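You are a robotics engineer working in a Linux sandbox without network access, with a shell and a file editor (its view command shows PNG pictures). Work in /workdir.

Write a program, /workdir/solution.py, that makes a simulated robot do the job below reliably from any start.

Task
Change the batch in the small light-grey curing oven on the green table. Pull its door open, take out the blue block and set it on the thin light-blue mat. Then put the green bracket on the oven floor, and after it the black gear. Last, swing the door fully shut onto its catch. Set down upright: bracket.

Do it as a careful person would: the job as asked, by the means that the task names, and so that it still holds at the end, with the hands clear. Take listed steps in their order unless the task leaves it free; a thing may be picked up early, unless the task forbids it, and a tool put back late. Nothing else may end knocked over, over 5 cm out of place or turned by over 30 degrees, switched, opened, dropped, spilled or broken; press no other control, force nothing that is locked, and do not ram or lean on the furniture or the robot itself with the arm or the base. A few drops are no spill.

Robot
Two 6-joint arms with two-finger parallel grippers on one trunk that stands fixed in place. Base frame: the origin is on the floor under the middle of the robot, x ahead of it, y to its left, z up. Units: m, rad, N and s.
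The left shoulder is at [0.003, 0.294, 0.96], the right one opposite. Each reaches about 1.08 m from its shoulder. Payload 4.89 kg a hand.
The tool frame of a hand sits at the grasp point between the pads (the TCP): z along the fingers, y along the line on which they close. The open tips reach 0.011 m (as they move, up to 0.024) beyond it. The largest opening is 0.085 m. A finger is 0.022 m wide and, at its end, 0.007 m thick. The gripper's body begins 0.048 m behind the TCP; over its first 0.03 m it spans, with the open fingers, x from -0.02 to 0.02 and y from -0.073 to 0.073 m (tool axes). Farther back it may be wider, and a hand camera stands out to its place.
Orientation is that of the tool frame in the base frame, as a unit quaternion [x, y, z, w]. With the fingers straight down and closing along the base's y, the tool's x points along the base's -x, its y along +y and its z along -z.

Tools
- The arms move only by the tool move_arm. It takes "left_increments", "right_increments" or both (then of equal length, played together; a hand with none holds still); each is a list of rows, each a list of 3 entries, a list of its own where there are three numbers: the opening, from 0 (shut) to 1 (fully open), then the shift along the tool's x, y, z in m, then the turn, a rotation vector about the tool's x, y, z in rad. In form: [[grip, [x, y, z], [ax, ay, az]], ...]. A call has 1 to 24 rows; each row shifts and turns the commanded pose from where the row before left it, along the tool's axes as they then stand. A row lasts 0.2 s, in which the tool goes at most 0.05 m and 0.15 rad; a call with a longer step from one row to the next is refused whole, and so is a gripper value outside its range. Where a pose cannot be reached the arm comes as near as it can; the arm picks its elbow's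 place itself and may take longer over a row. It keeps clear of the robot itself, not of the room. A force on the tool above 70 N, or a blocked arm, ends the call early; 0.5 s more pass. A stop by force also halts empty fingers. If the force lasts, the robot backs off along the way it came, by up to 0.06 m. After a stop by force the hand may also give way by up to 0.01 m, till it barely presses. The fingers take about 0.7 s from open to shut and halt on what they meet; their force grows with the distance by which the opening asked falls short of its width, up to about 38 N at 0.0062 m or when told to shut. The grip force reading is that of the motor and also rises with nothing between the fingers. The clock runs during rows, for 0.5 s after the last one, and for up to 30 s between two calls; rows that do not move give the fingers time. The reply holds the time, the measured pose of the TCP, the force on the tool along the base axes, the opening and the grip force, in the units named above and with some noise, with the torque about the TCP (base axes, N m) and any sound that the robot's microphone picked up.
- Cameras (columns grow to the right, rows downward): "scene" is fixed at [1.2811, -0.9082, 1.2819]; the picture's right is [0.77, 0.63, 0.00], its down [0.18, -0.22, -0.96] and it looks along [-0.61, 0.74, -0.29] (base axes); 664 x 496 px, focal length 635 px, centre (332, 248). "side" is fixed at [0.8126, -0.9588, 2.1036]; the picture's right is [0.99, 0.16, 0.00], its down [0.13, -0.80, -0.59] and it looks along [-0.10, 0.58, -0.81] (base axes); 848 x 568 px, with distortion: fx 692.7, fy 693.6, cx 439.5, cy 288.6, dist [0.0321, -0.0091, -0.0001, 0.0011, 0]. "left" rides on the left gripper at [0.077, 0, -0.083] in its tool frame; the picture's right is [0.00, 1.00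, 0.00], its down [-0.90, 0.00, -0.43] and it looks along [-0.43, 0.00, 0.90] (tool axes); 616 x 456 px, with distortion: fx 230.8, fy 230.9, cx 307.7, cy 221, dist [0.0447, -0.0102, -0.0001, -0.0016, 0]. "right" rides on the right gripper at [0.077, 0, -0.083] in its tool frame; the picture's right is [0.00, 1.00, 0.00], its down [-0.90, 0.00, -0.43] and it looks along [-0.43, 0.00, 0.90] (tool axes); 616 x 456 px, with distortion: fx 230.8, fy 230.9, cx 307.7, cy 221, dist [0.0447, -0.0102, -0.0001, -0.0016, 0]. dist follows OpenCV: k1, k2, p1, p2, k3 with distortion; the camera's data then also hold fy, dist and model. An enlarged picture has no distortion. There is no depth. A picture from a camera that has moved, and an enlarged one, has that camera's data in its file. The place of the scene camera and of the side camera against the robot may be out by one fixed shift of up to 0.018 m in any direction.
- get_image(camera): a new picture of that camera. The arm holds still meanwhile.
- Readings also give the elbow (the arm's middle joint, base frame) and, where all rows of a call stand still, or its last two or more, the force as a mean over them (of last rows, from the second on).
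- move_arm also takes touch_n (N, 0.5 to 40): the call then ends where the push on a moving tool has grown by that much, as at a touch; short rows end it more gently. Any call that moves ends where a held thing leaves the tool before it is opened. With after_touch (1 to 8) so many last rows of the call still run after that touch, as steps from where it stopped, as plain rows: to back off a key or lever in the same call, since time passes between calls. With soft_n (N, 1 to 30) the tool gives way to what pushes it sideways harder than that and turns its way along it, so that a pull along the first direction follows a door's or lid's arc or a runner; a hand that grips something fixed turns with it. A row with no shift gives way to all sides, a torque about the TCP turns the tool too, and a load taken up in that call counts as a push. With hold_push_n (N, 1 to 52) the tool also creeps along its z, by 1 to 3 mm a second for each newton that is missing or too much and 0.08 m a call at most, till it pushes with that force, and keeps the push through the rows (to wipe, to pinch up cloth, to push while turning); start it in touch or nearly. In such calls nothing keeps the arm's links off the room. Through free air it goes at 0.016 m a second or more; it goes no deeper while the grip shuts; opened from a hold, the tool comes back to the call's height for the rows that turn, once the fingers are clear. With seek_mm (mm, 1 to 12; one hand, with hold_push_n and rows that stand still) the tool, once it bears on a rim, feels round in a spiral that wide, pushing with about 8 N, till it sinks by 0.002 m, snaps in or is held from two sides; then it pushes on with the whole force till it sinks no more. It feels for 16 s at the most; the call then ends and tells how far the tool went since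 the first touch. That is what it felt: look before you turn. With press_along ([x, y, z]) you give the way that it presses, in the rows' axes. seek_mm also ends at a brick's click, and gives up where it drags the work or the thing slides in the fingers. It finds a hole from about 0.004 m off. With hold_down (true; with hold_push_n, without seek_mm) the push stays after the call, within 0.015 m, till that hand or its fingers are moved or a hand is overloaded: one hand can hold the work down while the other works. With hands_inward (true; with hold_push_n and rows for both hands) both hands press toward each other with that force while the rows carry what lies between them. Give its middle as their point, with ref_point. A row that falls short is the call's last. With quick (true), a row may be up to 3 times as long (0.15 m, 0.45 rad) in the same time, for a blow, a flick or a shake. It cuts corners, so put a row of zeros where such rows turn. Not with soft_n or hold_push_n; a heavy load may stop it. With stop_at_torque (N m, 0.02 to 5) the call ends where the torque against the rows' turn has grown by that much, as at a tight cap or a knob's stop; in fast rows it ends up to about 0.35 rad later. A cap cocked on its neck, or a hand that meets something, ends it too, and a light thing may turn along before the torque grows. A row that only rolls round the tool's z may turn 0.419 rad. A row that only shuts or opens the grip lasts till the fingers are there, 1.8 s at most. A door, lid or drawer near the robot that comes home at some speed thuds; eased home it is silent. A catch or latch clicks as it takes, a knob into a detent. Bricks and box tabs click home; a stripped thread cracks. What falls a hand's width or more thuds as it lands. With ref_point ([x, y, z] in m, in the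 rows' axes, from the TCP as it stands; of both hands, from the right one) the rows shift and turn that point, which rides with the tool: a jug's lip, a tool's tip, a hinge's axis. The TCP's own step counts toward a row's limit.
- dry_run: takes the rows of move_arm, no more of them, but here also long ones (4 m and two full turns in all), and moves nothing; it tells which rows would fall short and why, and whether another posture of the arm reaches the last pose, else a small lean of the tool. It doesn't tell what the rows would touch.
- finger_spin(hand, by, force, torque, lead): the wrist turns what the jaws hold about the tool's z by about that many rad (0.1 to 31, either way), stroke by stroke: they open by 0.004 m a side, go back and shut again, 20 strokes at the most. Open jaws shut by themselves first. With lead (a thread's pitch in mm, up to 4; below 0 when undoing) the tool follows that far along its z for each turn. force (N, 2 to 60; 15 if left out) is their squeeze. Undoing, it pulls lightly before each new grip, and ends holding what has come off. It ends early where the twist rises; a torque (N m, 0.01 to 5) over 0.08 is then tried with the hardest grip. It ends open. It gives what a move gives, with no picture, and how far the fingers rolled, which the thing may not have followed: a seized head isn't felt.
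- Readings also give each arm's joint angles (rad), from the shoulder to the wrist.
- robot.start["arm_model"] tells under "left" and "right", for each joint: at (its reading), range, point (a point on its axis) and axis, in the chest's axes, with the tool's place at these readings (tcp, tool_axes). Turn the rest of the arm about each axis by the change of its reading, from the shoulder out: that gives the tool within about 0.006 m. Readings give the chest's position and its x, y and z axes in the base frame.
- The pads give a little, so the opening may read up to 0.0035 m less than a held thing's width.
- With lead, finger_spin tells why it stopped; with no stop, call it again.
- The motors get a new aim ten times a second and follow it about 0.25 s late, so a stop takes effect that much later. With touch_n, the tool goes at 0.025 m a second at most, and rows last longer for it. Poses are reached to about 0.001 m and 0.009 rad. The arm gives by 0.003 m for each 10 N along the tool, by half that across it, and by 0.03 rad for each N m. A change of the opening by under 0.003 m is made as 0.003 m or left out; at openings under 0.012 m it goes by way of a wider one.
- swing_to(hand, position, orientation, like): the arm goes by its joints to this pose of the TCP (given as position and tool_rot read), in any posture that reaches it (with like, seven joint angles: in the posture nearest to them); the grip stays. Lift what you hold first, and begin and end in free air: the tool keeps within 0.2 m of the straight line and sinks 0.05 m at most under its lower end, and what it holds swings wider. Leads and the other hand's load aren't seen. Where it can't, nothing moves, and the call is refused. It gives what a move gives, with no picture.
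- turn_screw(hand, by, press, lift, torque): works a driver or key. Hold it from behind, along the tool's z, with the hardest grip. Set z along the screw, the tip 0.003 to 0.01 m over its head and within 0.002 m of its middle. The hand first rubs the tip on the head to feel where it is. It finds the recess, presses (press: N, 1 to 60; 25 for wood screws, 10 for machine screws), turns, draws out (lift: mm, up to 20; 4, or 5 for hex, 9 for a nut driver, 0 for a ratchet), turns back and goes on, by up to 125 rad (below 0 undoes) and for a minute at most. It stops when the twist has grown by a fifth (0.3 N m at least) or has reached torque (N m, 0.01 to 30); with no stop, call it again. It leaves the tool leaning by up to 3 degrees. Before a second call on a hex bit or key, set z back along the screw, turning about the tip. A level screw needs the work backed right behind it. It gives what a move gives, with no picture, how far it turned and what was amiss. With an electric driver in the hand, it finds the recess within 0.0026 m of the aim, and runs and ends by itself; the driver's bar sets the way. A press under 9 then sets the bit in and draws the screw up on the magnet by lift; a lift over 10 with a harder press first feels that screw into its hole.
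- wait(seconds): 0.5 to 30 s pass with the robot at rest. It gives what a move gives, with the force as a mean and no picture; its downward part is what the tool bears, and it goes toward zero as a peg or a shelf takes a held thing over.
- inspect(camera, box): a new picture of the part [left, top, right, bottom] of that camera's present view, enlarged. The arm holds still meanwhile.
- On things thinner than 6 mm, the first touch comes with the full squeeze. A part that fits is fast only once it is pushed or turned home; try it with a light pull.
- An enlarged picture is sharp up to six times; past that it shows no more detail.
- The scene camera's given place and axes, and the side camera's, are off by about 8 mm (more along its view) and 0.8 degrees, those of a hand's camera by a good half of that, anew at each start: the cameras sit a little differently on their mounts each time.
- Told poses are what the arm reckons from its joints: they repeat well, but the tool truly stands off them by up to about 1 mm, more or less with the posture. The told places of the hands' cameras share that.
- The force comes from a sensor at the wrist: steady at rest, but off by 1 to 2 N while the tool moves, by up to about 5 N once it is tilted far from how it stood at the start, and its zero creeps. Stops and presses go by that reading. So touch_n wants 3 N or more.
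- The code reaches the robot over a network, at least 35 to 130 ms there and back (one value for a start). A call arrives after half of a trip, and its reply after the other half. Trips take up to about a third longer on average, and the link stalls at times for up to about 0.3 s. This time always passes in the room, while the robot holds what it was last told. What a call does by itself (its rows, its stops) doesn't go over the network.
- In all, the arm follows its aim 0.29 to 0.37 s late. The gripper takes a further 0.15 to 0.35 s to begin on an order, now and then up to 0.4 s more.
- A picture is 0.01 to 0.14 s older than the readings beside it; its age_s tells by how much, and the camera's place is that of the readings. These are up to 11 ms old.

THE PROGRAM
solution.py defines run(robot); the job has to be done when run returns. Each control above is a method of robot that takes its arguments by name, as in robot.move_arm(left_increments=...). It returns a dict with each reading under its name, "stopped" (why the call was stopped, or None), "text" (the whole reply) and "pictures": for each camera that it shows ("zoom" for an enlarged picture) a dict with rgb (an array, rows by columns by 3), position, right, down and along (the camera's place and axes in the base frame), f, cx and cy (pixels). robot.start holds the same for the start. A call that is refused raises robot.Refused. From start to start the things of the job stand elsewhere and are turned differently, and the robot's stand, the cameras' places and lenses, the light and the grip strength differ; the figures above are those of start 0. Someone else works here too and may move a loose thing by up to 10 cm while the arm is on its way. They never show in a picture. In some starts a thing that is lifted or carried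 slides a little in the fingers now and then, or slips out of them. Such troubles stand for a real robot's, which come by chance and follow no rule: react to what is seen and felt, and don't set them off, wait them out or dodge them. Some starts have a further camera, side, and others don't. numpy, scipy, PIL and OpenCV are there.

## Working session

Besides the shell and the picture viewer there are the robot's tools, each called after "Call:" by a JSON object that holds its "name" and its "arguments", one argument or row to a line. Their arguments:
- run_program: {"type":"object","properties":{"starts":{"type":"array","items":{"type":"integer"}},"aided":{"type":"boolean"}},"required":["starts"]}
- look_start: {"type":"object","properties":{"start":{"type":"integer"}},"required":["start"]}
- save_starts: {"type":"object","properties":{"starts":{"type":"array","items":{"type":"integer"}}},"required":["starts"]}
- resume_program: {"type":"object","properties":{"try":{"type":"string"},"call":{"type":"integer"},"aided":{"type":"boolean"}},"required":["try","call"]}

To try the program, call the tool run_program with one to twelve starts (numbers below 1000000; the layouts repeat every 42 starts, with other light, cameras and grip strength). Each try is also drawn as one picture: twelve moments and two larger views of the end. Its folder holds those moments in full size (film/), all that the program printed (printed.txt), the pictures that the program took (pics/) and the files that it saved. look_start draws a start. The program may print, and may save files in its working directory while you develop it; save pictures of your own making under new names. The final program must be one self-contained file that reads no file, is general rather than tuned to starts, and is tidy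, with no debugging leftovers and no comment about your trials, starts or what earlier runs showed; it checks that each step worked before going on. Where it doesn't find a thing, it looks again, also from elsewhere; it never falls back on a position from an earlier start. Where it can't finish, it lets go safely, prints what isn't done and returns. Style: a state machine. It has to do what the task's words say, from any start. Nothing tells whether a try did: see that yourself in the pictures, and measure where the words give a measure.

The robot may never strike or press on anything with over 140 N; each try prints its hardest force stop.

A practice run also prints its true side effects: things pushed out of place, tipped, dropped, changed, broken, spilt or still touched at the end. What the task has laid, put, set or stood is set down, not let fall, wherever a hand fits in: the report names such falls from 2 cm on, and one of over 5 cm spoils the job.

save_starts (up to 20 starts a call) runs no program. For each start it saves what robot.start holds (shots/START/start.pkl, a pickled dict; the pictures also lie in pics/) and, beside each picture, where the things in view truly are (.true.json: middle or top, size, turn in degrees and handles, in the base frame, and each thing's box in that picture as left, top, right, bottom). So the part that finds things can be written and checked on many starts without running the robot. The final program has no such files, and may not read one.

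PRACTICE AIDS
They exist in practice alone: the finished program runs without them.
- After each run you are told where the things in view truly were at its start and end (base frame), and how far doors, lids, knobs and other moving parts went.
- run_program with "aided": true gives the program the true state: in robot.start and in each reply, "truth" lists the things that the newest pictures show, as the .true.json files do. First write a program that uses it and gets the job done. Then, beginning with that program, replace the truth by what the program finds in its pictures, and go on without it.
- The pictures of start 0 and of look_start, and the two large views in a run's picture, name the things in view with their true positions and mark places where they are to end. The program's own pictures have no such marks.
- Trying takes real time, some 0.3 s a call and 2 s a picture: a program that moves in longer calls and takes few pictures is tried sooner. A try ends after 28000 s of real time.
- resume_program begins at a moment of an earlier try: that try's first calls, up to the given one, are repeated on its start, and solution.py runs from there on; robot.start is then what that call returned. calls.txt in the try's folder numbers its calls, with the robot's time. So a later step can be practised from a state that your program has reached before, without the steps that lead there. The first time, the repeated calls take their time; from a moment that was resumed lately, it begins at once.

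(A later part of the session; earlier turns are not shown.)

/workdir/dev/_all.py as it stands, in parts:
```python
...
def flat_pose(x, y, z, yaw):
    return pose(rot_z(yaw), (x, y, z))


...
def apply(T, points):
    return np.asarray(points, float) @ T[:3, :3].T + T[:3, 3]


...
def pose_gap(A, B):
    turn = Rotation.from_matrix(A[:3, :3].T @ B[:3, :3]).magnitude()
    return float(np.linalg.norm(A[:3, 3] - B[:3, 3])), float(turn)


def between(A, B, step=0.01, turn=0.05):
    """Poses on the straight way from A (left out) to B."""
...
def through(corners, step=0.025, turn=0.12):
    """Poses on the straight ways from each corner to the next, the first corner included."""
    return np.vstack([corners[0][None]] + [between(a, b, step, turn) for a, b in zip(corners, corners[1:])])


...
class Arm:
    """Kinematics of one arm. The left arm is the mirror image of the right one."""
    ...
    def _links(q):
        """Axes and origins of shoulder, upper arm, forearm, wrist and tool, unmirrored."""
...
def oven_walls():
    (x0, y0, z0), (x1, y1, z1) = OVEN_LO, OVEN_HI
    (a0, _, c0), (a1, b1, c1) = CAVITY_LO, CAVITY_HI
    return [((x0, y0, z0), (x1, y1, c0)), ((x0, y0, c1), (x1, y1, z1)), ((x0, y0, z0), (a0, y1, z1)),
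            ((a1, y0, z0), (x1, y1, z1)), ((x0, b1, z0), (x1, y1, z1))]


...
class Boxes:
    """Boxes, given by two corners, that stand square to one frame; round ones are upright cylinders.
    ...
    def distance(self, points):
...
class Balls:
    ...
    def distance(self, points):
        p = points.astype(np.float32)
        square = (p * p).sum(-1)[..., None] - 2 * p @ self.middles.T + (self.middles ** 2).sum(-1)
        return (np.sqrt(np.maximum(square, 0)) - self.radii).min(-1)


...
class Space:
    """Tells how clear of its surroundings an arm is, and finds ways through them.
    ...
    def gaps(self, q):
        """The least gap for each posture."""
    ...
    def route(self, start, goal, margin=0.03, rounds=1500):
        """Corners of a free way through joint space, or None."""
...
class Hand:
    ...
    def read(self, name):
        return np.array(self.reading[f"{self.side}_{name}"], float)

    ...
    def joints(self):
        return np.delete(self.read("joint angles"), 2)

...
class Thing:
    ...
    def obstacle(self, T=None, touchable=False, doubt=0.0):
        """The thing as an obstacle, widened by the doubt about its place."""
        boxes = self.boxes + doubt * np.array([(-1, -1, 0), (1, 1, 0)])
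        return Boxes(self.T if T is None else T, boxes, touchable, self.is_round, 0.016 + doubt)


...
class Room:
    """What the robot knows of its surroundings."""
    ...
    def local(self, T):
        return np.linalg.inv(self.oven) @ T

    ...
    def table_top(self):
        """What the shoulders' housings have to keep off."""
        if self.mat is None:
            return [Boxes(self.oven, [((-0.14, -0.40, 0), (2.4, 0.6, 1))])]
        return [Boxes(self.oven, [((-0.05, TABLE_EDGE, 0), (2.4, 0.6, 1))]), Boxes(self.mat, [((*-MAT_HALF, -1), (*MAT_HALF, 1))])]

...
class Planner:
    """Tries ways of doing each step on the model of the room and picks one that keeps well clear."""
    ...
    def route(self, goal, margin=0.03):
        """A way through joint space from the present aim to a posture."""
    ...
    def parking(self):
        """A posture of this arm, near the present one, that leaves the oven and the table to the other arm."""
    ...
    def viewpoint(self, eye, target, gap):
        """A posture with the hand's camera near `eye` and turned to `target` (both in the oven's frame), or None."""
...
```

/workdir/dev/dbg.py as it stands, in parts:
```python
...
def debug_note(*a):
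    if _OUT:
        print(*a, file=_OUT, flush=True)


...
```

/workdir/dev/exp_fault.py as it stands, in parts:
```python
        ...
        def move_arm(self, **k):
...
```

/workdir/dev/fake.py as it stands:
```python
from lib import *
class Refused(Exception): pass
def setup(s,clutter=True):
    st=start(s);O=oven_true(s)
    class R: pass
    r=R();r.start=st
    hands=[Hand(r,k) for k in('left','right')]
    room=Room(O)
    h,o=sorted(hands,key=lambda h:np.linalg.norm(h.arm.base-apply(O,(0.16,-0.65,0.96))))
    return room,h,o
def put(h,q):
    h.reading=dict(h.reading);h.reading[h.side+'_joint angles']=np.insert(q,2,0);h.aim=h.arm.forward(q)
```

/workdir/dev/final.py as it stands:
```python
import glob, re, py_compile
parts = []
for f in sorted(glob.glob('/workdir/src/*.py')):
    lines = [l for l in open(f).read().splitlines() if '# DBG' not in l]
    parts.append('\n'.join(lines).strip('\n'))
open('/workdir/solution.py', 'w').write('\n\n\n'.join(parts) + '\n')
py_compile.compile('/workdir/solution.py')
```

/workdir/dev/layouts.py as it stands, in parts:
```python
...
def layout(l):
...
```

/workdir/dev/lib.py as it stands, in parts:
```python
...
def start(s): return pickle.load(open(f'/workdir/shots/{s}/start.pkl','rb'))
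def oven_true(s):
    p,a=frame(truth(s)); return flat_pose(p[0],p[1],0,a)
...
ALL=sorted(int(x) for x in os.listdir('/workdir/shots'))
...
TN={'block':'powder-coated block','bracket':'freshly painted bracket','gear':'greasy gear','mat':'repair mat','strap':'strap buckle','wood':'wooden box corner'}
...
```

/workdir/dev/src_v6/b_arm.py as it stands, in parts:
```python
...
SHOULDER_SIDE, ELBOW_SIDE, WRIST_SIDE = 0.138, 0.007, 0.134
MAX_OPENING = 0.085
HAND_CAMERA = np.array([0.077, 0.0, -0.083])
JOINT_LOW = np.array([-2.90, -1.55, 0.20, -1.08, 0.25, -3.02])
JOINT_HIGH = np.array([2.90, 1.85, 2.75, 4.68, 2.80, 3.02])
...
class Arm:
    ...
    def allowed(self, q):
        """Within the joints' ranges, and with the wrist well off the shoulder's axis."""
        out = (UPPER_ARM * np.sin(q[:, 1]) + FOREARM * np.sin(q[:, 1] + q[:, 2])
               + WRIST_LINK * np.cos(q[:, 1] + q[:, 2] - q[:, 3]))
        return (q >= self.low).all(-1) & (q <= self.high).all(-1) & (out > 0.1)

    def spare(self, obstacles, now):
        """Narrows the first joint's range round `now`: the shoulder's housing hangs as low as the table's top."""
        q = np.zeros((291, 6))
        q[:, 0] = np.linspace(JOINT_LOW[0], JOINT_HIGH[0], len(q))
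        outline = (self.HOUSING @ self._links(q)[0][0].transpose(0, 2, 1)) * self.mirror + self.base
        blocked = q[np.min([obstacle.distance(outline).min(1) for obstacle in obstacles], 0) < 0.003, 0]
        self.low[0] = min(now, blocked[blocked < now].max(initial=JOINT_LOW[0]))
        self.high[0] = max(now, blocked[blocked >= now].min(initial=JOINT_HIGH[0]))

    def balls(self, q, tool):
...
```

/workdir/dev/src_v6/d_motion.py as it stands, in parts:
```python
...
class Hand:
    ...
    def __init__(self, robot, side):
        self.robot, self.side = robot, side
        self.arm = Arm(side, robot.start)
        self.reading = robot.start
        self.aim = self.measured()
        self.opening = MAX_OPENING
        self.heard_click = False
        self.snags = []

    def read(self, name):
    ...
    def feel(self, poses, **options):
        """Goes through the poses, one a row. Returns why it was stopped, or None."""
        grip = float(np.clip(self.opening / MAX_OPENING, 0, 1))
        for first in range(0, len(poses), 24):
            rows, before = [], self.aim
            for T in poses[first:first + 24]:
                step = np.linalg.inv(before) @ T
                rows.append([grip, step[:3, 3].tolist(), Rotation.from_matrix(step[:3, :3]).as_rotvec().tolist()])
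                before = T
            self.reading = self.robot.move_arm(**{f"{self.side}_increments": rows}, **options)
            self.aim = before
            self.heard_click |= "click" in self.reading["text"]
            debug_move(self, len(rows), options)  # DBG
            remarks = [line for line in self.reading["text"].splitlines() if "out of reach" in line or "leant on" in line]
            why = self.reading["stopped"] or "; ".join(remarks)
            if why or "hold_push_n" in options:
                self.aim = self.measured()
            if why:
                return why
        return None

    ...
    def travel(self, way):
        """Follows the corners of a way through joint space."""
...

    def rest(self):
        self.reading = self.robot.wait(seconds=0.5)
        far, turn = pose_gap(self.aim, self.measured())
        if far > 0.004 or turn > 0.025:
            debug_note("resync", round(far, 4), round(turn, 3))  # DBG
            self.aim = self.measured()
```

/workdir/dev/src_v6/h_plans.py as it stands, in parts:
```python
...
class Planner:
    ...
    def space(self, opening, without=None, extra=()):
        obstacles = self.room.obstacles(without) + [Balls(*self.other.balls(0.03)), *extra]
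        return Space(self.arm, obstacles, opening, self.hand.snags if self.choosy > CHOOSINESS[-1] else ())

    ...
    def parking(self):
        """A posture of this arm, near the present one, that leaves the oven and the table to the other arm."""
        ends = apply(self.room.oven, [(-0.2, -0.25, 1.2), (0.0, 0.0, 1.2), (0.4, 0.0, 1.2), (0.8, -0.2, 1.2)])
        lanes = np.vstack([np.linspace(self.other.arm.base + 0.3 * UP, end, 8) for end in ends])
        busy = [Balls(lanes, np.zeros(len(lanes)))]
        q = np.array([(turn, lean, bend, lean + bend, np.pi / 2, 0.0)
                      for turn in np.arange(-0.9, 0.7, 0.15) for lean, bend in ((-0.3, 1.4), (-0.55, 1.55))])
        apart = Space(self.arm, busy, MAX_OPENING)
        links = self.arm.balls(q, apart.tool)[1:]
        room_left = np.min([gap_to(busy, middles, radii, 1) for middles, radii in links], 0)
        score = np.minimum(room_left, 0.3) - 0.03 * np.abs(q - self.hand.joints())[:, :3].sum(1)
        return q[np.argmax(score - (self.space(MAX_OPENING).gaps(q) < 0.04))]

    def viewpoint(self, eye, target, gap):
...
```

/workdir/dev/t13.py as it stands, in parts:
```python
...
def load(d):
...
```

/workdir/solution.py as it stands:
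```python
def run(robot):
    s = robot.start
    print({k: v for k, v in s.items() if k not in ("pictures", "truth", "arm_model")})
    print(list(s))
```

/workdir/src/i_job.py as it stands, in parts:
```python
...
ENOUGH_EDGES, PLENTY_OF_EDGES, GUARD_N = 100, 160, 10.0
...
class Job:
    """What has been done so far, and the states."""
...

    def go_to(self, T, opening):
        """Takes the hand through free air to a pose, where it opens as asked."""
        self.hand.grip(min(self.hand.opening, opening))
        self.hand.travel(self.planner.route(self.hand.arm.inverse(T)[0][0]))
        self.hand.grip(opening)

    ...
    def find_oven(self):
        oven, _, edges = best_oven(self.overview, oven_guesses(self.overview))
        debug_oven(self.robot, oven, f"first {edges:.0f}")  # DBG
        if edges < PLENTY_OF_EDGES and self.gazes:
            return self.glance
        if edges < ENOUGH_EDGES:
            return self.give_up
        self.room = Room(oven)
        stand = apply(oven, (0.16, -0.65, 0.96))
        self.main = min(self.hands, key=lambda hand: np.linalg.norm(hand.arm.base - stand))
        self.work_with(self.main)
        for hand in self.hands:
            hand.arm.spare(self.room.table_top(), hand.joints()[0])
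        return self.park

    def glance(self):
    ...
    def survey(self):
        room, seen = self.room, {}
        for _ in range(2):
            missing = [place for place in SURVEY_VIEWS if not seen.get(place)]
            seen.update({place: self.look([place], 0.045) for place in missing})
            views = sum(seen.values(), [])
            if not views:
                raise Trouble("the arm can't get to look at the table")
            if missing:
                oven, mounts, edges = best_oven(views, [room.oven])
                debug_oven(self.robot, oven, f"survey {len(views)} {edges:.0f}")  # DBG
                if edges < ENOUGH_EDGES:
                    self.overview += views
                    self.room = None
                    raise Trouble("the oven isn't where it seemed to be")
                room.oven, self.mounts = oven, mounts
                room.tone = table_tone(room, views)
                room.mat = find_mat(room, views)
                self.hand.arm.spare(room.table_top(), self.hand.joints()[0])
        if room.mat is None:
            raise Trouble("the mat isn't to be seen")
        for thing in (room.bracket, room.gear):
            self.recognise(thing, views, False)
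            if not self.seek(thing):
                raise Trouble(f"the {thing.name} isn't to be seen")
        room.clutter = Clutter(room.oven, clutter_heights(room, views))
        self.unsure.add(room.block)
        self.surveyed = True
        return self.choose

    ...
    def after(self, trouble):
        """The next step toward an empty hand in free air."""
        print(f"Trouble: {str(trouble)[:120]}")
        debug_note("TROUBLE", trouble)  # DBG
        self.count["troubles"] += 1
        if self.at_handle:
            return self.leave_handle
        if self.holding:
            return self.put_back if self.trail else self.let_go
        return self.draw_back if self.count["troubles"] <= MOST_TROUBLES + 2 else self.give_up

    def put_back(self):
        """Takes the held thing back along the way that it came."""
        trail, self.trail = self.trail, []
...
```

```bash
cd /workdir; cat dev/layouts.py; cat dev/t15.py | head -30; ls shots | tr '\n' ' '
```

```text
from lib import *
NAMES={'block':'powder-coated block','bracket':'freshly painted bracket','gear':'greasy gear','mat':'repair mat','strap':'strap buckle'}
def layout(l):
    "true poses in the oven frame (x,y,yaw deg)"
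    out={}
    for s in ALL:
        if s%42!=l: continue
        T=truth(s);O=oven_true(s)
        for n,t in T.items():
            if 'yaw' not in t or 'centre' not in t or n in out: continue
            p=apply(np.linalg.inv(O),t['centre'])
            out[n]=(round(float(p[0]),3),round(float(p[1]),3),round(float(wrap(rad(t['yaw'])-yaw_of(O))*180/np.pi)),t['size'],t['foot_top_z'])
    return out
from fake import *
EXTRA={1:'014_start43',21:'014_start63',38:'014_start80'}
def room_of(l,door=99):
    room,h,o=setup(l);L=layout(l)
    def P_(n,z): x,y,a=L[n][:3];return room.oven@flat_pose(x,y,z,rad(a))
    room.block.T=tpose(all_truth(run_views(EXTRA[l]))[TN['block']]) if l in EXTRA else P_(TN['block'],FLOOR_Z)
    room.bracket.T=P_(TN['bracket'],TABLE_Z);room.gear.T=P_(TN['gear'],TABLE_Z);room.mat=P_(TN['mat'],MAT_Z)
    cells=np.insert(Clutter.cells(),2,.9,-1);H=np.zeros(cells.shape[:2])
    def box(T,a,b,z):
        p=apply(np.linalg.inv(T),cells);H[(abs(p[...,0])<a)&(abs(p[...,1])<b)]=z
    I=lambda x,y:flat_pose(x,y,0,0)
    box(I(.78,-.065),.07,.026,.06);box(I(.61,.2),.035,.075,.06);box(I(.61,.22),.025,.05,.2);box(I(.87,.2),.04,.075,.2);box(I(.96,-.07),.06,.07,.11)
    if TN['wood'] in L: box(I(*L[TN['wood']][:2]),.062,.046,.09)
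    if TN['strap'] in L: x,y,a=L[TN['strap']][:3];box(flat_pose(x,y,0,rad(a)),.063,.011,.017)
    room.clutter=Clutter(room.oven,H);room.door=rad(door)
    h.arm.spare(room.table_top(),h.joints()[0]);put(o,Planner(room,o,h).parking())
    return room,Planner(room,h,o)
from t13 import *
from fake import *
def prepare(d):
    V,T,Sv,room=load(d)
    _,h,o=setup(run_start(d)%42)
    Sv=Sv+[v for v in V if v.tag=='close']
    room.mat=find_mat(room,Sv)
    for th in(room.bracket,room.gear): th.T=find_thing(room,Sv,th,False)[0]
    room.clutter=find_clutter(room,Sv)
    h.arm.spare(room.table_top(),h.joints()[0])
    put(o,Planner(room,o,h).parking())
    room.door=rad(103);room.block.T=tpose(T[TN['block']])
    return room,Planner(room,h,o)
def loc(room,T):
    L=room.local(T);return f'({L[0,3]:.2f},{L[1,3]:.2f},{math.degrees(yaw_of(L)):.0f})'
def show(room,m):
    if m is None: return 'NONE'
    g=m.carry[-1]@m.grasp.hold;z=room.local(g)[:3,2]
    return f"{m.score*1000:.0f}mm p{math.degrees(math.asin(-z[2])):.0f}{'u' if g[2,0]<0 else ''} h{math.degrees(math.atan2(z[1],z[0])):.0f} z{max(T[2,3] for T in m.carry):.3f} {loc(room,m.carry[-1])}"
def play(room,P,o):
    t=time.time();b=room.block;o+=' '+loc(room,b.T)
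    for k in range(6):
        m=P.move(b,b.T,*P.mat_goals())
        if m and m.score>0.009: break
        sh=P.arrangement()
        if not sh: o+=' stuck';break
        b.T=sh.end;o+=f" {'D' if sh.presses else 'T'}{sh.score*1000:.0f}{loc(room,b.T)}"
    o+=f' => {show(room,m)} {time.time()-t:.0f}s'
    b.T=m.carry[-1] if m else None
    for th in(room.bracket,room.gear):
0 1 10 100 1015 102 1020 1022 1024 103 1042 1044 1047 105 1057 1062 1064 1066 1084 1086 1089 1099 11 1104 1106 1108 1126 118 12 122 123 127 13 14 15 16 17 18 19 2 20 2000 2001 2002 2003 2004 2005 2006 2007 2008 2009 2010 2011 2012 2013 2014 2015 2016 2017 2018 2019 2020 2021 2022 2023 2024 2025 2026 2027 2028 2029 2030 2031 2032 2033 2034 2035 2036 2037 2038 2039 2040 2041 2042 2043 2044 2045 2046 2047 2048 2049 2050 2051 2052 2053 2054 2055 2056 2057 2058 2059 2060 2061 2062 2063 2064 2065 2066 2067 2068 2069 2070 2071 2072 2073 2074 2075 2076 2077 2078 2079 2080 2081 2082 2083 2084 2085 2086 2087 2088 2089 2090 2091 2092 2093 2094 2095 2096 2097 2098 2099 21 2107 2112 2114 2116 2132 2134 2136 2139 2149 2154 2156 2158 2174 2176 2178 2181 2191 2196 2198 22 2200 23 24 25 259 26 27 28 29 3 30 301 31 32 33 34 35 36 37 38 39 4 40 41 42 43 44 45 46 47 48 49 5 50 51 52 53 54 55 56 57 58 59 6 60 61 63 68 7 70 72 74 76 77 78 8 80 81 85 86 9 92 93 96 98 
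```

```bash
cd /workdir; cat > dev/t74.py <<'E'
import sys; sys.path.insert(0,'/workdir/dev')
from layouts import *
def stretch(a,obs,now,m):
    q=np.zeros((581,6));q[:,0]=np.linspace(-2.9,2.9,581)
    out=(a.HOUSING@a._links(q)[0][0].transpose(0,2,1))*a.mirror+a.base
    d=np.min([o.distance(out).min(1) for o in obs],0)
    s,_=ndimage.label(d>m);n=s[np.argmin(np.abs(q[:,0]-now)+9*(s==0))]
    return q[s==n,0][[0,-1]].round(2)
for l in range(42):
    L=layout(l);O=oven_true(l);x,y,a=L[TN['mat']][:3]
    for side in('left','right'):
        nows=[joints(start(s),side)[0] for s in ALL if s%42==l]
        arm=Arm(side,start(l));room=Room(O)
        p=stretch(arm,room.table_top(),nows[0],.003)
        room.mat=O@flat_pose(x,y,MAT_Z,rad(a))
        m=[stretch(arm,room.table_top(),nows[0],k) for k in(.003,.008)]
        bases=np.array([apply(np.linalg.inv(oven_true(s)),Arm(side,start(s)).base)[:2] for s in ALL if s%42==l])
        if p[0]>-2.9 or p[1]<2.9: print(l,side,'base',bases[0].round(2),np.ptp(bases,axis=0).round(3),'start q0 %.2f..%.2f'%(min(nows),max(nows)),'prov',p,'mat',*m)
print(joints(start(301),'right'),joints(start(7),'right'))
E
python3 dev/t74.py
```

```text
7 right base [ 0.07 -0.53] [0. 0.] start q0 -1.32..-0.48 prov [-1.2   2.77] mat [-1.44  2.9 ] [-1.41  2.89]
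16 left base [ 0.21 -0.58] [0. 0.] start q0 -1.72..-0.49 prov [-1.55  2.9 ] mat [-1.92  2.9 ] [-1.89  2.9 ]
34 right base [ 0.14 -0.61] [0. 0.] start q0 -0.84..-0.37 prov [-1.14  2.9 ] mat [-2.9  2.9] [-2.9  2.9]
[-1.286 -0.157  1.456  1.297  1.573 -1.286] [-0.658 -0.607  1.88   1.272  1.571 -0.658]
```

```bash
cd /workdir; cp -r src dev/src_v7; python3 - <<'E'
import re
def sub(f,a,b):
    s=open(f).read(); assert s.count(a)==1,(f,a,s.count(a)); open(f,'w').write(s.replace(a,b))
sub('src/b_arm.py','''        """Narrows the first joint's range round `now`: the shoulder's housing hangs as low as the table's top."""
        q = np.zeros((291, 6))
''','''        """Narrows the first joint's range to `now` and the free stretch nearest to it.

        The shoulder's housing hangs as low as the table's top.
        """
        q = np.zeros((581, 6))
''')
sub('src/b_arm.py','''        blocked = q[np.min([obstacle.distance(outline).min(1) for obstacle in obstacles], 0) < 0.003, 0]
        self.low[0] = min(now, blocked[blocked < now].max(initial=JOINT_LOW[0]))
        self.high[0] = max(now, blocked[blocked >= now].min(initial=JOINT_HIGH[0]))
''','''        stretches, _ = ndimage.label(np.min([obstacle.distance(outline).min(1) for obstacle in obstacles], 0) > HOUSING_GAP)
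        free = q[stretches == stretches[np.argmin(np.abs(q[:, 0] - now) + 9 * (stretches == 0))], 0]
        self.low[0], self.high[0] = min(now, free[0]), max(now, free[-1])
''')
sub('src/b_arm.py','MAX_OPENING = 0.085\n','MAX_OPENING, HOUSING_GAP = 0.085, 0.006\n')
E
cd dev; for g in 0.003 0.006 0.009; do sed -i "s/HOUSING_GAP = 0.085, .*/HOUSING_GAP = 0.085, $g/" ../src/b_arm.py; echo gap $g; V=1 python3 mc.py all 0 7 16 | cut -c1-420; done; sed -i "s/HOUSING_GAP = 0.085, .*/HOUSING_GAP = 0.085, 0.006/" ../src/b_arm.py
```

```text
gap 0.003
7r door ge(0.26,-0.13,-114) => 20mm p60u h-15 z0.917 (0.34,-0.13,-150) | bl(0.19,0.18,-25) T20(0.22,0.22,-55) D19(0.13,0.07,-55) => 15mm p60u h-150 z0.998 (0.09,-0.16,30) | br(0.36,-0.28,-115) => 7mm p33u h75 z0.957 (0.18,0.16,-15) | ge(0.34,-0.13,-150) => 20mm p45u h105 z0.957 (0.11,0.09,-30) 5s
16l bl(0.08,0.18,67) D20(0.10,0.07,67) T20(0.06,0.08,96) D16(0.19,0.07,96) => 19mm p52u h135 z0.949 (0.12,-0.15,135) | br(0.29,-0.24,82) => 15mm p39u h135 z0.957 (0.11,0.11,45) | ge(0.39,-0.07,-153) => 19mm p39 h90 z0.957 (0.21,0.08,-90) 7s
n 6 median 0.017 fails 0 cpu 12
gap 0.006
7r door ge(0.26,-0.13,-114) => 20mm p60 h-15 z0.917 (0.34,-0.13,-150) | bl(0.19,0.18,-25) T20(0.22,0.22,-55) D19(0.13,0.07,-55) => 13mm p60u h75 z0.949 (0.09,-0.16,-105) | br(0.36,-0.28,-115) => 7mm p33u h75 z0.957 (0.18,0.16,-15) | ge(0.34,-0.13,-150) => 20mm p45u h105 z0.957 (0.11,0.09,-60) 4s
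16l bl(0.08,0.18,67) D20(0.10,0.07,67) T20(0.06,0.08,96) D16(0.19,0.07,96) => 19mm p52u h135 z0.949 (0.12,-0.15,135) | br(0.29,-0.24,82) => 15mm p39u h135 z0.957 (0.11,0.11,45) | ge(0.39,-0.07,-153) => 19mm p39 h90 z0.957 (0.21,0.08,-90) 6s
n 6 median 0.0166 fails 0 cpu 11
gap 0.009
7r door ge(0.26,-0.13,-114) => 20mm p52 h-0 z0.917 (0.34,-0.13,-135) | bl(0.19,0.18,-25) T16(0.23,0.22,-65) D14(0.13,0.10,-65) => 13mm p52 h90 z0.949 (0.09,-0.11,-90) | br(0.36,-0.28,-115) => 7mm p33u h75 z0.957 (0.18,0.16,-15) | ge(0.34,-0.13,-135) => 19mm p45u h60 z0.957 (0.18,0.07,-75) 5s
16l bl(0.08,0.18,67) D20(0.10,0.07,67) T20(0.06,0.08,96) D16(0.19,0.07,96) => 19mm p52u h135 z0.949 (0.12,-0.15,135) | br(0.29,-0.24,82) => 15mm p39u h135 z0.957 (0.11,0.11,45) | ge(0.39,-0.07,-153) => 19mm p39 h90 z0.957 (0.21,0.08,-90) 6s
n 6 median 0.0166 fails 0 cpu 12
```

```bash
cd /workdir; sed -i "s/HOUSING_GAP = 0.085, .*/HOUSING_GAP = 0.085, 0.008/" src/b_arm.py; python3 - <<'E'
def sub(f,a,b):
    s=open(f).read(); assert s.count(a)==1,(f,a,s.count(a)); open(f,'w').write(s.replace(a,b))
f='src/d_motion.py'
sub(f,'        self.snags = []\n','        self.snags, self.came = [], []\n')
sub(f,'''            rows, before = [], self.aim
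            for T in poses[first:first + 24]:
                step = np.linalg.inv(before) @ T
                rows.append([grip, step[:3, 3].tolist(), Rotation.from_matrix(step[:3, :3]).as_rotvec().tolist()])
                before = T
            self.reading = self.robot.move_arm(**{f"{self.side}_increments": rows}, **options)
            self.aim = before
''','''            way = [self.aim, *poses[first:first + 24]]
            steps = [np.linalg.inv(before) @ T for before, T in zip(way, way[1:])]
            rows = [[grip, step[:3, 3].tolist(), Rotation.from_matrix(step[:3, :3]).as_rotvec().tolist()] for step in steps]
            self.reading = self.robot.move_arm(**{f"{self.side}_increments": rows}, **options)
            self.aim, self.came = way[-1], way
''')
sub(f,'''    def rest(self):
''','''    def leans(self):
        return any(self.side in line and "leant on" in line for line in self.reading["text"].splitlines())

    def back_off(self):
        """If the arm has leant on something and still does, it goes back along its last rows."""
        came, self.came = self.came, []
        if came and self.leans():
            self.rest()
            reached = int(np.argmin([sum(pose_gap(T, self.aim)) for T in came]))
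            if self.leans() and reached > 0:
                self.feel(through([self.aim, *came[reached - 1::-1]], 0.049, 0.145)[1:])
                self.came = []

    def rest(self):
''')
f='src/i_job.py'
sub(f,'''        """The next step toward an empty hand in free air."""
        print(f"Trouble: {str(trouble)[:120]}")
        debug_note("TROUBLE", trouble)  # DBG
        self.count["troubles"] += 1
        if self.at_handle:
''','''        print(f"Trouble: {str(trouble)[:120]}")
        debug_note("TROUBLE", trouble)  # DBG
        self.count["troubles"] += 1
        return self.recover

    def recover(self):
        """Picks the next step toward an empty hand in free air."""
        for hand in self.hands:
            hand.back_off()
        if self.at_handle:
''')
sub(f,'''                self.hand.arm.spare(room.table_top(), self.hand.joints()[0])
''','''                self.spare_table()
''')
sub(f,'''        for hand in self.hands:
            hand.arm.spare(self.room.table_top(), hand.joints()[0])
        return self.park
''','''        self.spare_table()
        return self.park
''')
sub(f,'''    def go_to(self, T, opening):
''','''    def spare_table(self):
        for hand in self.hands:
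            hand.arm.spare(self.room.table_top(), hand.joints()[0])

    def go_to(self, T, opening):
''')
sub('src/h_plans.py','''        return q[np.argmax(score - (self.space(MAX_OPENING).gaps(q) < 0.04))]
''','''        return q[np.argmax(score - (self.space(MAX_OPENING).gaps(q) < 0.04) - 2 * ~self.arm.allowed(q))]
''')
E
cat > dev/exp_lean.py <<'E'


def run(robot):
    robot.start.setdefault("text", "")
    job = Job(robot)
    hand = job.hands[1]
    try:
        hand.travel(np.array([hand.joints(), (-1.5, -0.108, 1.892, 1.688, 1.943, -0.956)]))
        print("no lean")
    except Trouble as trouble:
        print(job.after(trouble)().__name__)
    hand.rest()
    print(hand.joints(), hand.leans())
E
dev/build.sh dev/exp_lean.py; python3 -c "
import pickle;print(list(pickle.load(open('shots/301/start.pkl','rb'))))"
```

```text
['stopped', 'text', 'clock', 'left_position', 'left_tool_rot', 'left_ft_force', 'left_wrist_torque', 'left_grip_width', 'left_grasp_force', 'left_joint angles', 'left_elbow', 'right_position', 'right_tool_rot', 'right_ft_force', 'right_wrist_torque', 'right_grip_width', 'right_grasp_force', 'right_joint angles', 'right_elbow', 'chest position', 'chest axes', 'pictures', 'arm_model']
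```

Call:
{"name": "resume_program", "arguments": {
  "try": "060_start301",
  "call": 13
}}

```text
start 301: the program ran to its end; ended at 36 s after 4 calls; force stops 1, the hardest at 82 N; side effects: none; picture: runs/063_start301/film.png
truly, at the start (base frame, m): curing oven door middle [0.388, -0.856, 1.049], turned to 0.0 degrees (shut 0.0, open 105.0); powder-coated block middle [0.483, -1.01, 0.952], turned -160.0 degrees; repair mat middle [0.296, -0.679, 0.901], turned 45.0 degrees; freshly painted bracket middle [0.035, -0.8, 0.93], turned 110.0 degrees; greasy gear middle [0.208, -0.838, 0.92], turned 111.0 degrees; curing oven dial middle [0.248, -0.997, 1.03], turned to -0.0 degrees (shut 0.0, open 270.0); strap buckle middle [0.259, -0.62, 0.909], turned 53.0 degrees
truly, at the end (base frame, m): curing oven door middle [0.388, -0.856, 1.049], turned to 0.0 degrees (shut 0.0, open 105.0); powder-coated block middle [0.483, -1.01, 0.952], turned -160.0 degrees; repair mat middle [0.296, -0.68, 0.901], turned 45.0 degrees; freshly painted bracket middle [0.035, -0.8, 0.93], turned 110.0 degrees; greasy gear middle [0.208, -0.838, 0.92], turned 111.0 degrees; curing oven dial middle [0.248, -0.997, 1.03], turned to -0.0 degrees (shut 0.0, open 270.0); wooden box corner middle [0.116, -1.044, 0.935], turned -135.0 degrees; glue gun trigger middle [0.186, -1.288, 0.995], slid to -0.0 (shut 0.0, open 0.003); glue gun middle [0.184, -1.287, 0.977], turned -135.0 degrees; cable joint clamped in its holder middle [-0.113, -1.245, 0.923], turned -135.0 degrees; assembly table left top drawer middle [0.199, -0.877, 0.786], slid to 0.0 (shut 0.0, open 0.383)
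truly, parts that move: curing oven door turns from 0 (shut) to 105 (open) degrees: 0 at the start, 0 to 0 on the way, 0 at the end; curing oven dial turns from 0 (shut) to 270 (open) degrees: -0 at the start, -0 to -0 on the way, -0 at the end; assembly table left top drawer slides from 0 (shut) to 383 (open) mm: 0 at the start, 0 to 0 on the way, 0 at the end; assembly table left second drawer slides from 0 (shut) to 383 (open) mm: 0 at the start, 0 to 0 on the way, 0 at the end; glue gun trigger slides from 0 (shut) to 3 (open) mm: -0 at the start, -0 to -0 on the way, -0 at the end
Trouble: the right upper arm leant on something, up to 22 N
draw_back
[-1.497  0.407  0.948  1.293  1.885 -0.318] False
```

```bash
cd /workdir; cat runs/063_start301/moves.txt; cat runs/063_start301/calls.txt | tail -6; ls runs | tail -4
```

```text
  [2] t=30.9 r n=10  off=1.2mm/0.006 F=[ 0.6 -1.4  0.4] w=0.0853 gf=0.1  ['the right upper arm leant on something, up to 22 N']
TROUBLE the right upper arm leant on something, up to 22 N
  [4] t=34.6 r n=10  off=99.3mm/0.490 F=[-1.2  1.7  3. ] w=0.0853 gf=0.6 stopped in row 9 (right hand): the force on the tool passed its limit at 82 N (the readings are from after the stop); the commanded pose is now the measured one ['the right upper arm leant on something, up to 22 N']
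12 27.1 s move_arm
13 28.1 s wait
14 30.9 s move_arm
15 32.0 s wait
16 34.6 s move_arm
17 35.7 s wait
060_start304
060_start305
061_start301
063_start301
```

View /workdir/runs/063_start301/film.png

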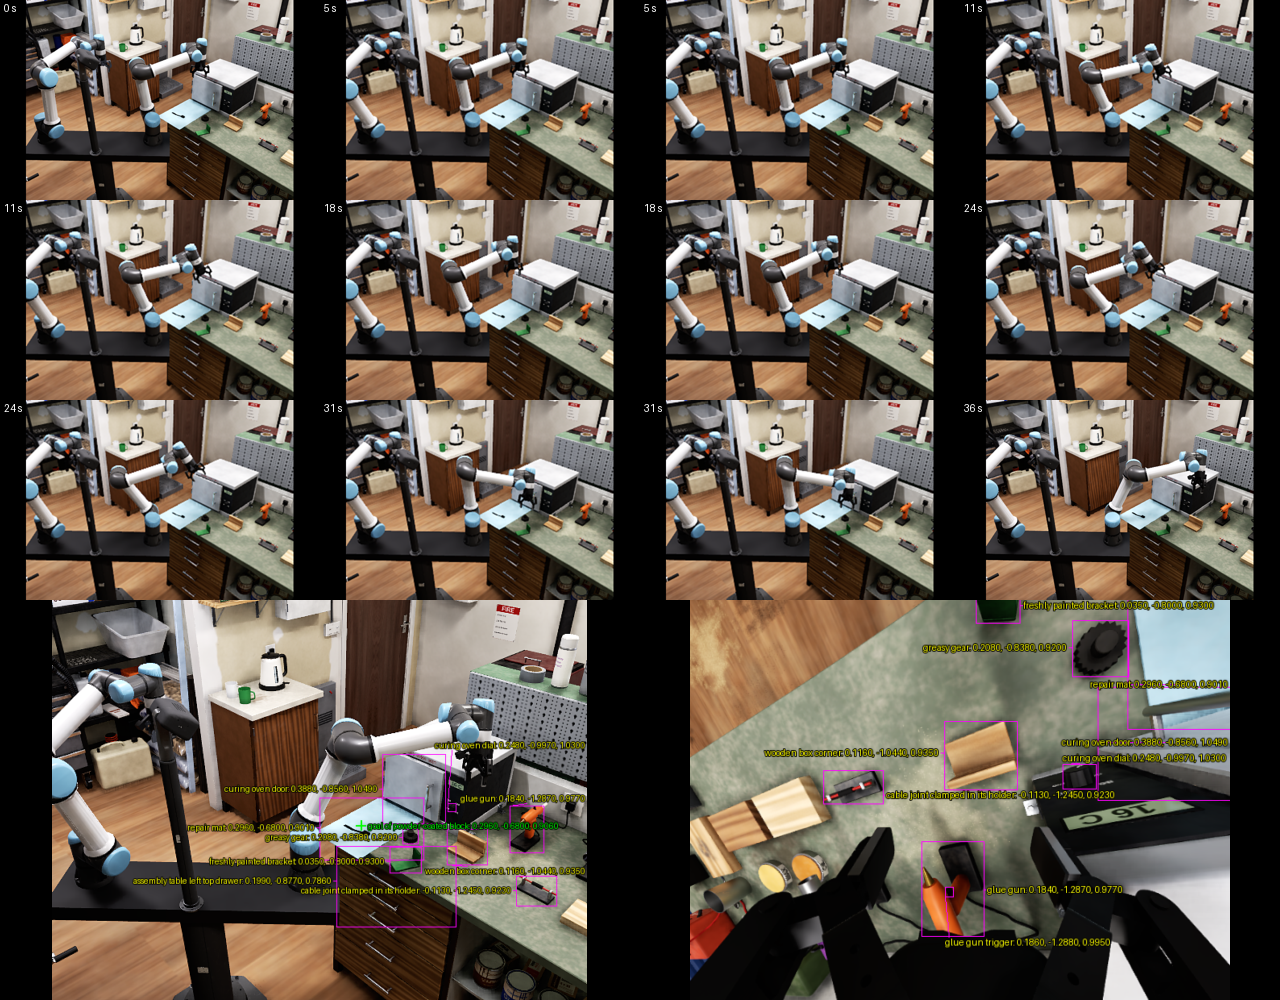

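```bash
cd /workdir; python3 - <<'E'
def sub(f,a,b):
    s=open(f).read(); assert s.count(a)==1,(f,a,s.count(a)); open(f,'w').write(s.replace(a,b))
f='src/d_motion.py'
s=open(f).read()
a=s.index('    def back_off(self):'); b=s.index('    def rest(self):')
s=s[:a]+'''    def back_off(self, force):
        """Goes back along its last rows for as long as the arm leans on something."""
        came, self.came = self.came, []
        if came and self.leans():
            self.rest()
            reached = int(np.argmin([sum(pose_gap(T, self.aim)) for T in came]))
            for T in came[:reached][::-1]:
                if not self.leans() or self.reading["stopped"]:
                    break
                self.feel(between(self.aim, T), touch_n=force)
            self.came = []

'''+s[b:]
open(f,'w').write(s)
sub('src/i_job.py','hand.back_off()','hand.back_off(2 * GUARD_N)')
E
cat > dev/t75.py <<'E'
import sys; sys.path.insert(0,'/workdir/dev')
from lib import *
a=Arm('right',start(301));room=Room(oven_true(7))
sp=Space(a,[Boxes(room.oven,oven_walls())],0.085)
print(sp.gaps(np.linspace((-1.48,0.76,0.3,1.05,1.83,0.15),(-1.5,-0.108,1.892,1.688,1.943,-0.956),11)).round(3))
E
python3 dev/t75.py; dev/build.sh dev/exp_lean.py
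```

```text
[ 0.048  0.037  0.023  0.006 -0.011  0.01   0.031  0.032  0.047  0.042
  0.038]
```

Call:
{"name": "resume_program", "arguments": {
  "try": "060_start301",
  "call": 13
}}

```text
start 301: the program ran to its end; ended at 48 s after 9 calls; force stops 0; side effects: none; picture: runs/064_start301/film.png
truly, at the start (base frame, m): curing oven door middle [0.388, -0.856, 1.049], turned to 0.0 degrees (shut 0.0, open 105.0); powder-coated block middle [0.483, -1.01, 0.952], turned -160.0 degrees; repair mat middle [0.296, -0.679, 0.901], turned 45.0 degrees; freshly painted bracket middle [0.035, -0.8, 0.93], turned 110.0 degrees; greasy gear middle [0.208, -0.838, 0.92], turned 111.0 degrees; curing oven dial middle [0.248, -0.997, 1.03], turned to -0.0 degrees (shut 0.0, open 270.0); strap buckle middle [0.259, -0.62, 0.909], turned 53.0 degrees
truly, at the end (base frame, m): curing oven door middle [0.388, -0.856, 1.049], turned to 0.0 degrees (shut 0.0, open 105.0); powder-coated block middle [0.483, -1.01, 0.952], turned -160.0 degrees; repair mat middle [0.296, -0.68, 0.901], turned 45.0 degrees; freshly painted bracket middle [0.035, -0.8, 0.93], turned 110.0 degrees; greasy gear middle [0.208, -0.838, 0.92], turned 111.0 degrees; curing oven dial middle [0.248, -0.997, 1.03], turned to -0.0 degrees (shut 0.0, open 270.0); wooden box corner middle [0.116, -1.044, 0.935], turned -135.0 degrees; glue gun trigger middle [0.186, -1.288, 0.995], slid to -0.0 (shut 0.0, open 0.003); glue gun middle [0.184, -1.287, 0.977], turned -135.0 degrees; assembly table left top drawer middle [0.199, -0.877, 0.786], slid to 0.0 (shut 0.0, open 0.383); cable joint clamped in its holder middle [-0.113, -1.245, 0.923], turned -135.0 degrees
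truly, parts that move: curing oven door turns from 0 (shut) to 105 (open) degrees: 0 at the start, 0 to 0 on the way, 0 at the end; curing oven dial turns from 0 (shut) to 270 (open) degrees: -0 at the start, -0 to -0 on the way, -0 at the end; glue gun switch turns from 0 (shut) to 50 (open) degrees: -0 at the start, -0 to -0 on the way, -0 at the end; glue gun trigger slides from 0 (shut) to 3 (open) mm: -0 at the start, -0 to -0 on the way, -0 at the end; glue stick slides from 0 (shut) to 45 (open) mm: 0 at the start, 0 to 0 on the way, 0 at the end; heat gun switch turns from 0 (shut) to 50 (open) degrees: -0 at the start, -0 to -0 on the way, -0 at the end; assembly table left top drawer slides from 0 (shut) to 383 (open) mm: 0 at the start, 0 to 0 on the way, 0 at the end; assembly table left second drawer slides from 0 (shut) to 383 (open) mm: 0 at the start, 0 to 0 on the way, 0 at the end
Trouble: the right upper arm leant on something, up to 22 N
draw_back
[-1.494  0.377  1.005  1.328  1.883 -0.344] False
```

```bash
cd /workdir; cat > dev/t76.py <<'E'
import sys,time; sys.path.insert(0,'/workdir/dev')
from layouts import *
part=int(sys.argv[1])
for s in ALL[part::2]:
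    room,h,o=setup(s); msg=[]
    for k in(h,o): k.arm.spare(room.table_top(),k.joints()[0])
    try:
        P=Planner(room,o,h); g=P.parking(); w=P.route(g,0.05); put(o,g)
        P=Planner(room,h,o); sh=[]
        for eye,t in SURVEY_VIEWS:
            q=P.viewpoint(np.array(eye),np.array(t),0.045)
            if q is None: sh.append(9); continue
            P.route(q,0.045); put(h,q)
            sh.append(round(float(np.linalg.norm(apply(room.local(h.aim),HAND_CAMERA)-eye)),2))
        if max(sh[:3])>0.12 or sum(x==9 for x in sh)>1: msg.append(sh)
    except Trouble as e: msg.append(str(e))
    if msg: print(s,s%42,h.side,msg,flush=True)
E
(timeout 550 python3 dev/t76.py 0 > dev/o1.txt 2>&1 &  timeout 550 python3 dev/t76.py 1 > dev/o2.txt 2>&1; wait); cat dev/o1.txt dev/o2.txt | sort -k2,2n; python3 dev/final.py; md5sum solution.py
```

```text
1015 7 right [[0.08, 0.05, 0.16, 9, 9]]
1057 7 right [[0.08, 0.05, 0.16, 9, 9]]
1099 7 right [[0.05, 0.05, 0.16, 9, 9]]
2023 7 right [[0.05, 0.05, 0.16, 9, 9]]
2065 7 right [[0.08, 0.05, 0.16, 9, 9]]
2107 7 right [[0.08, 0.05, 0.16, 9, 9]]
2149 7 right [[0.05, 0.05, 0.16, 9, 9]]
2191 7 right [[0.05, 0.0, 0.16, 9, 9]]
259 7 right [[0.08, 0.05, 0.16, 9, 9]]
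301 7 right [[0.05, 0.05, 0.16, 9, 9]]
49 7 right [[0.08, 0.05, 0.16, 9, 9]]
7 7 right [[0.08, 0.05, 0.16, 9, 9]]
d25bf590a4771bbd0dc87a89305c0155  solution.py
```

```bash
cd /workdir; cp solution.py dev/final_v4.py; diff dev/final_v3.py solution.py
```

```text
169c169
< MAX_OPENING = 0.085
---
> MAX_OPENING, HOUSING_GAP = 0.085, 0.008
296,297c296,300
<         """Narrows the first joint's range round `now`: the shoulder's housing hangs as low as the table's top."""
<         q = np.zeros((291, 6))
---
>         """Narrows the first joint's range to `now` and the free stretch nearest to it.
> 
>         The shoulder's housing hangs as low as the table's top.
>         """
>         q = np.zeros((581, 6))
300,302c303,305
<         blocked = q[np.min([obstacle.distance(outline).min(1) for obstacle in obstacles], 0) < 0.003, 0]
<         self.low[0] = min(now, blocked[blocked < now].max(initial=JOINT_LOW[0]))
<         self.high[0] = max(now, blocked[blocked >= now].min(initial=JOINT_HIGH[0]))
---
>         stretches, _ = ndimage.label(np.min([obstacle.distance(outline).min(1) for obstacle in obstacles], 0) > HOUSING_GAP)
>         free = q[stretches == stretches[np.argmin(np.abs(q[:, 0] - now) + 9 * (stretches == 0))], 0]
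>         self.low[0], self.high[0] = min(now, free[0]), max(now, free[-1])
562c565
<         self.snags = []
---
>         self.snags, self.came = [], []
585,589c588,590
<             rows, before = [], self.aim
<             for T in poses[first:first + 24]:
<                 step = np.linalg.inv(before) @ T
<                 rows.append([grip, step[:3, 3].tolist(), Rotation.from_matrix(step[:3, :3]).as_rotvec().tolist()])
<                 before = T
---
>             way = [self.aim, *poses[first:first + 24]]
>             steps = [np.linalg.inv(before) @ T for before, T in zip(way, way[1:])]
>             rows = [[grip, step[:3, 3].tolist(), Rotation.from_matrix(step[:3, :3]).as_rotvec().tolist()] for step in steps]
591c592
<             self.aim = before
---
>             self.aim, self.came = way[-1], way
634a636,650
>     def leans(self):
>         return any(self.side in line and "leant on" in line for line in self.reading["text"].splitlines())
> 
>     def back_off(self, force):
>         """Goes back along its last rows for as long as the arm leans on something."""
>         came, self.came = self.came, []
>         if came and self.leans():
>             self.rest()
>             reached = int(np.argmin([sum(pose_gap(T, self.aim)) for T in came]))
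>             for T in came[:reached][::-1]:
>                 if not self.leans() or self.reading["stopped"]:
>                     break
>                 self.feel(between(self.aim, T), touch_n=force)
>             self.came = []
> 
1362c1378
<         return q[np.argmax(score - (self.space(MAX_OPENING).gaps(q) < 0.04))]
---
>         return q[np.argmax(score - (self.space(MAX_OPENING).gaps(q) < 0.04) - 2 * ~self.arm.allowed(q))]
1902a1919,1922
>     def spare_table(self):
>         for hand in self.hands:
>             hand.arm.spare(self.room.table_top(), hand.joints()[0])
> 
1967,1968c1987
<         for hand in self.hands:
<             hand.arm.spare(self.room.table_top(), hand.joints()[0])
---
>         self.spare_table()
2006c2025
<                 self.hand.arm.spare(room.table_top(), self.hand.joints()[0])
---
>                 self.spare_table()
2191d2209
<         """The next step toward an empty hand in free air."""
2193a2212,2217
>         return self.recover
> 
>     def recover(self):
>         """Picks the next step toward an empty hand in free air."""
>         for hand in self.hands:
>             hand.back_off(2 * GUARD_N)
```

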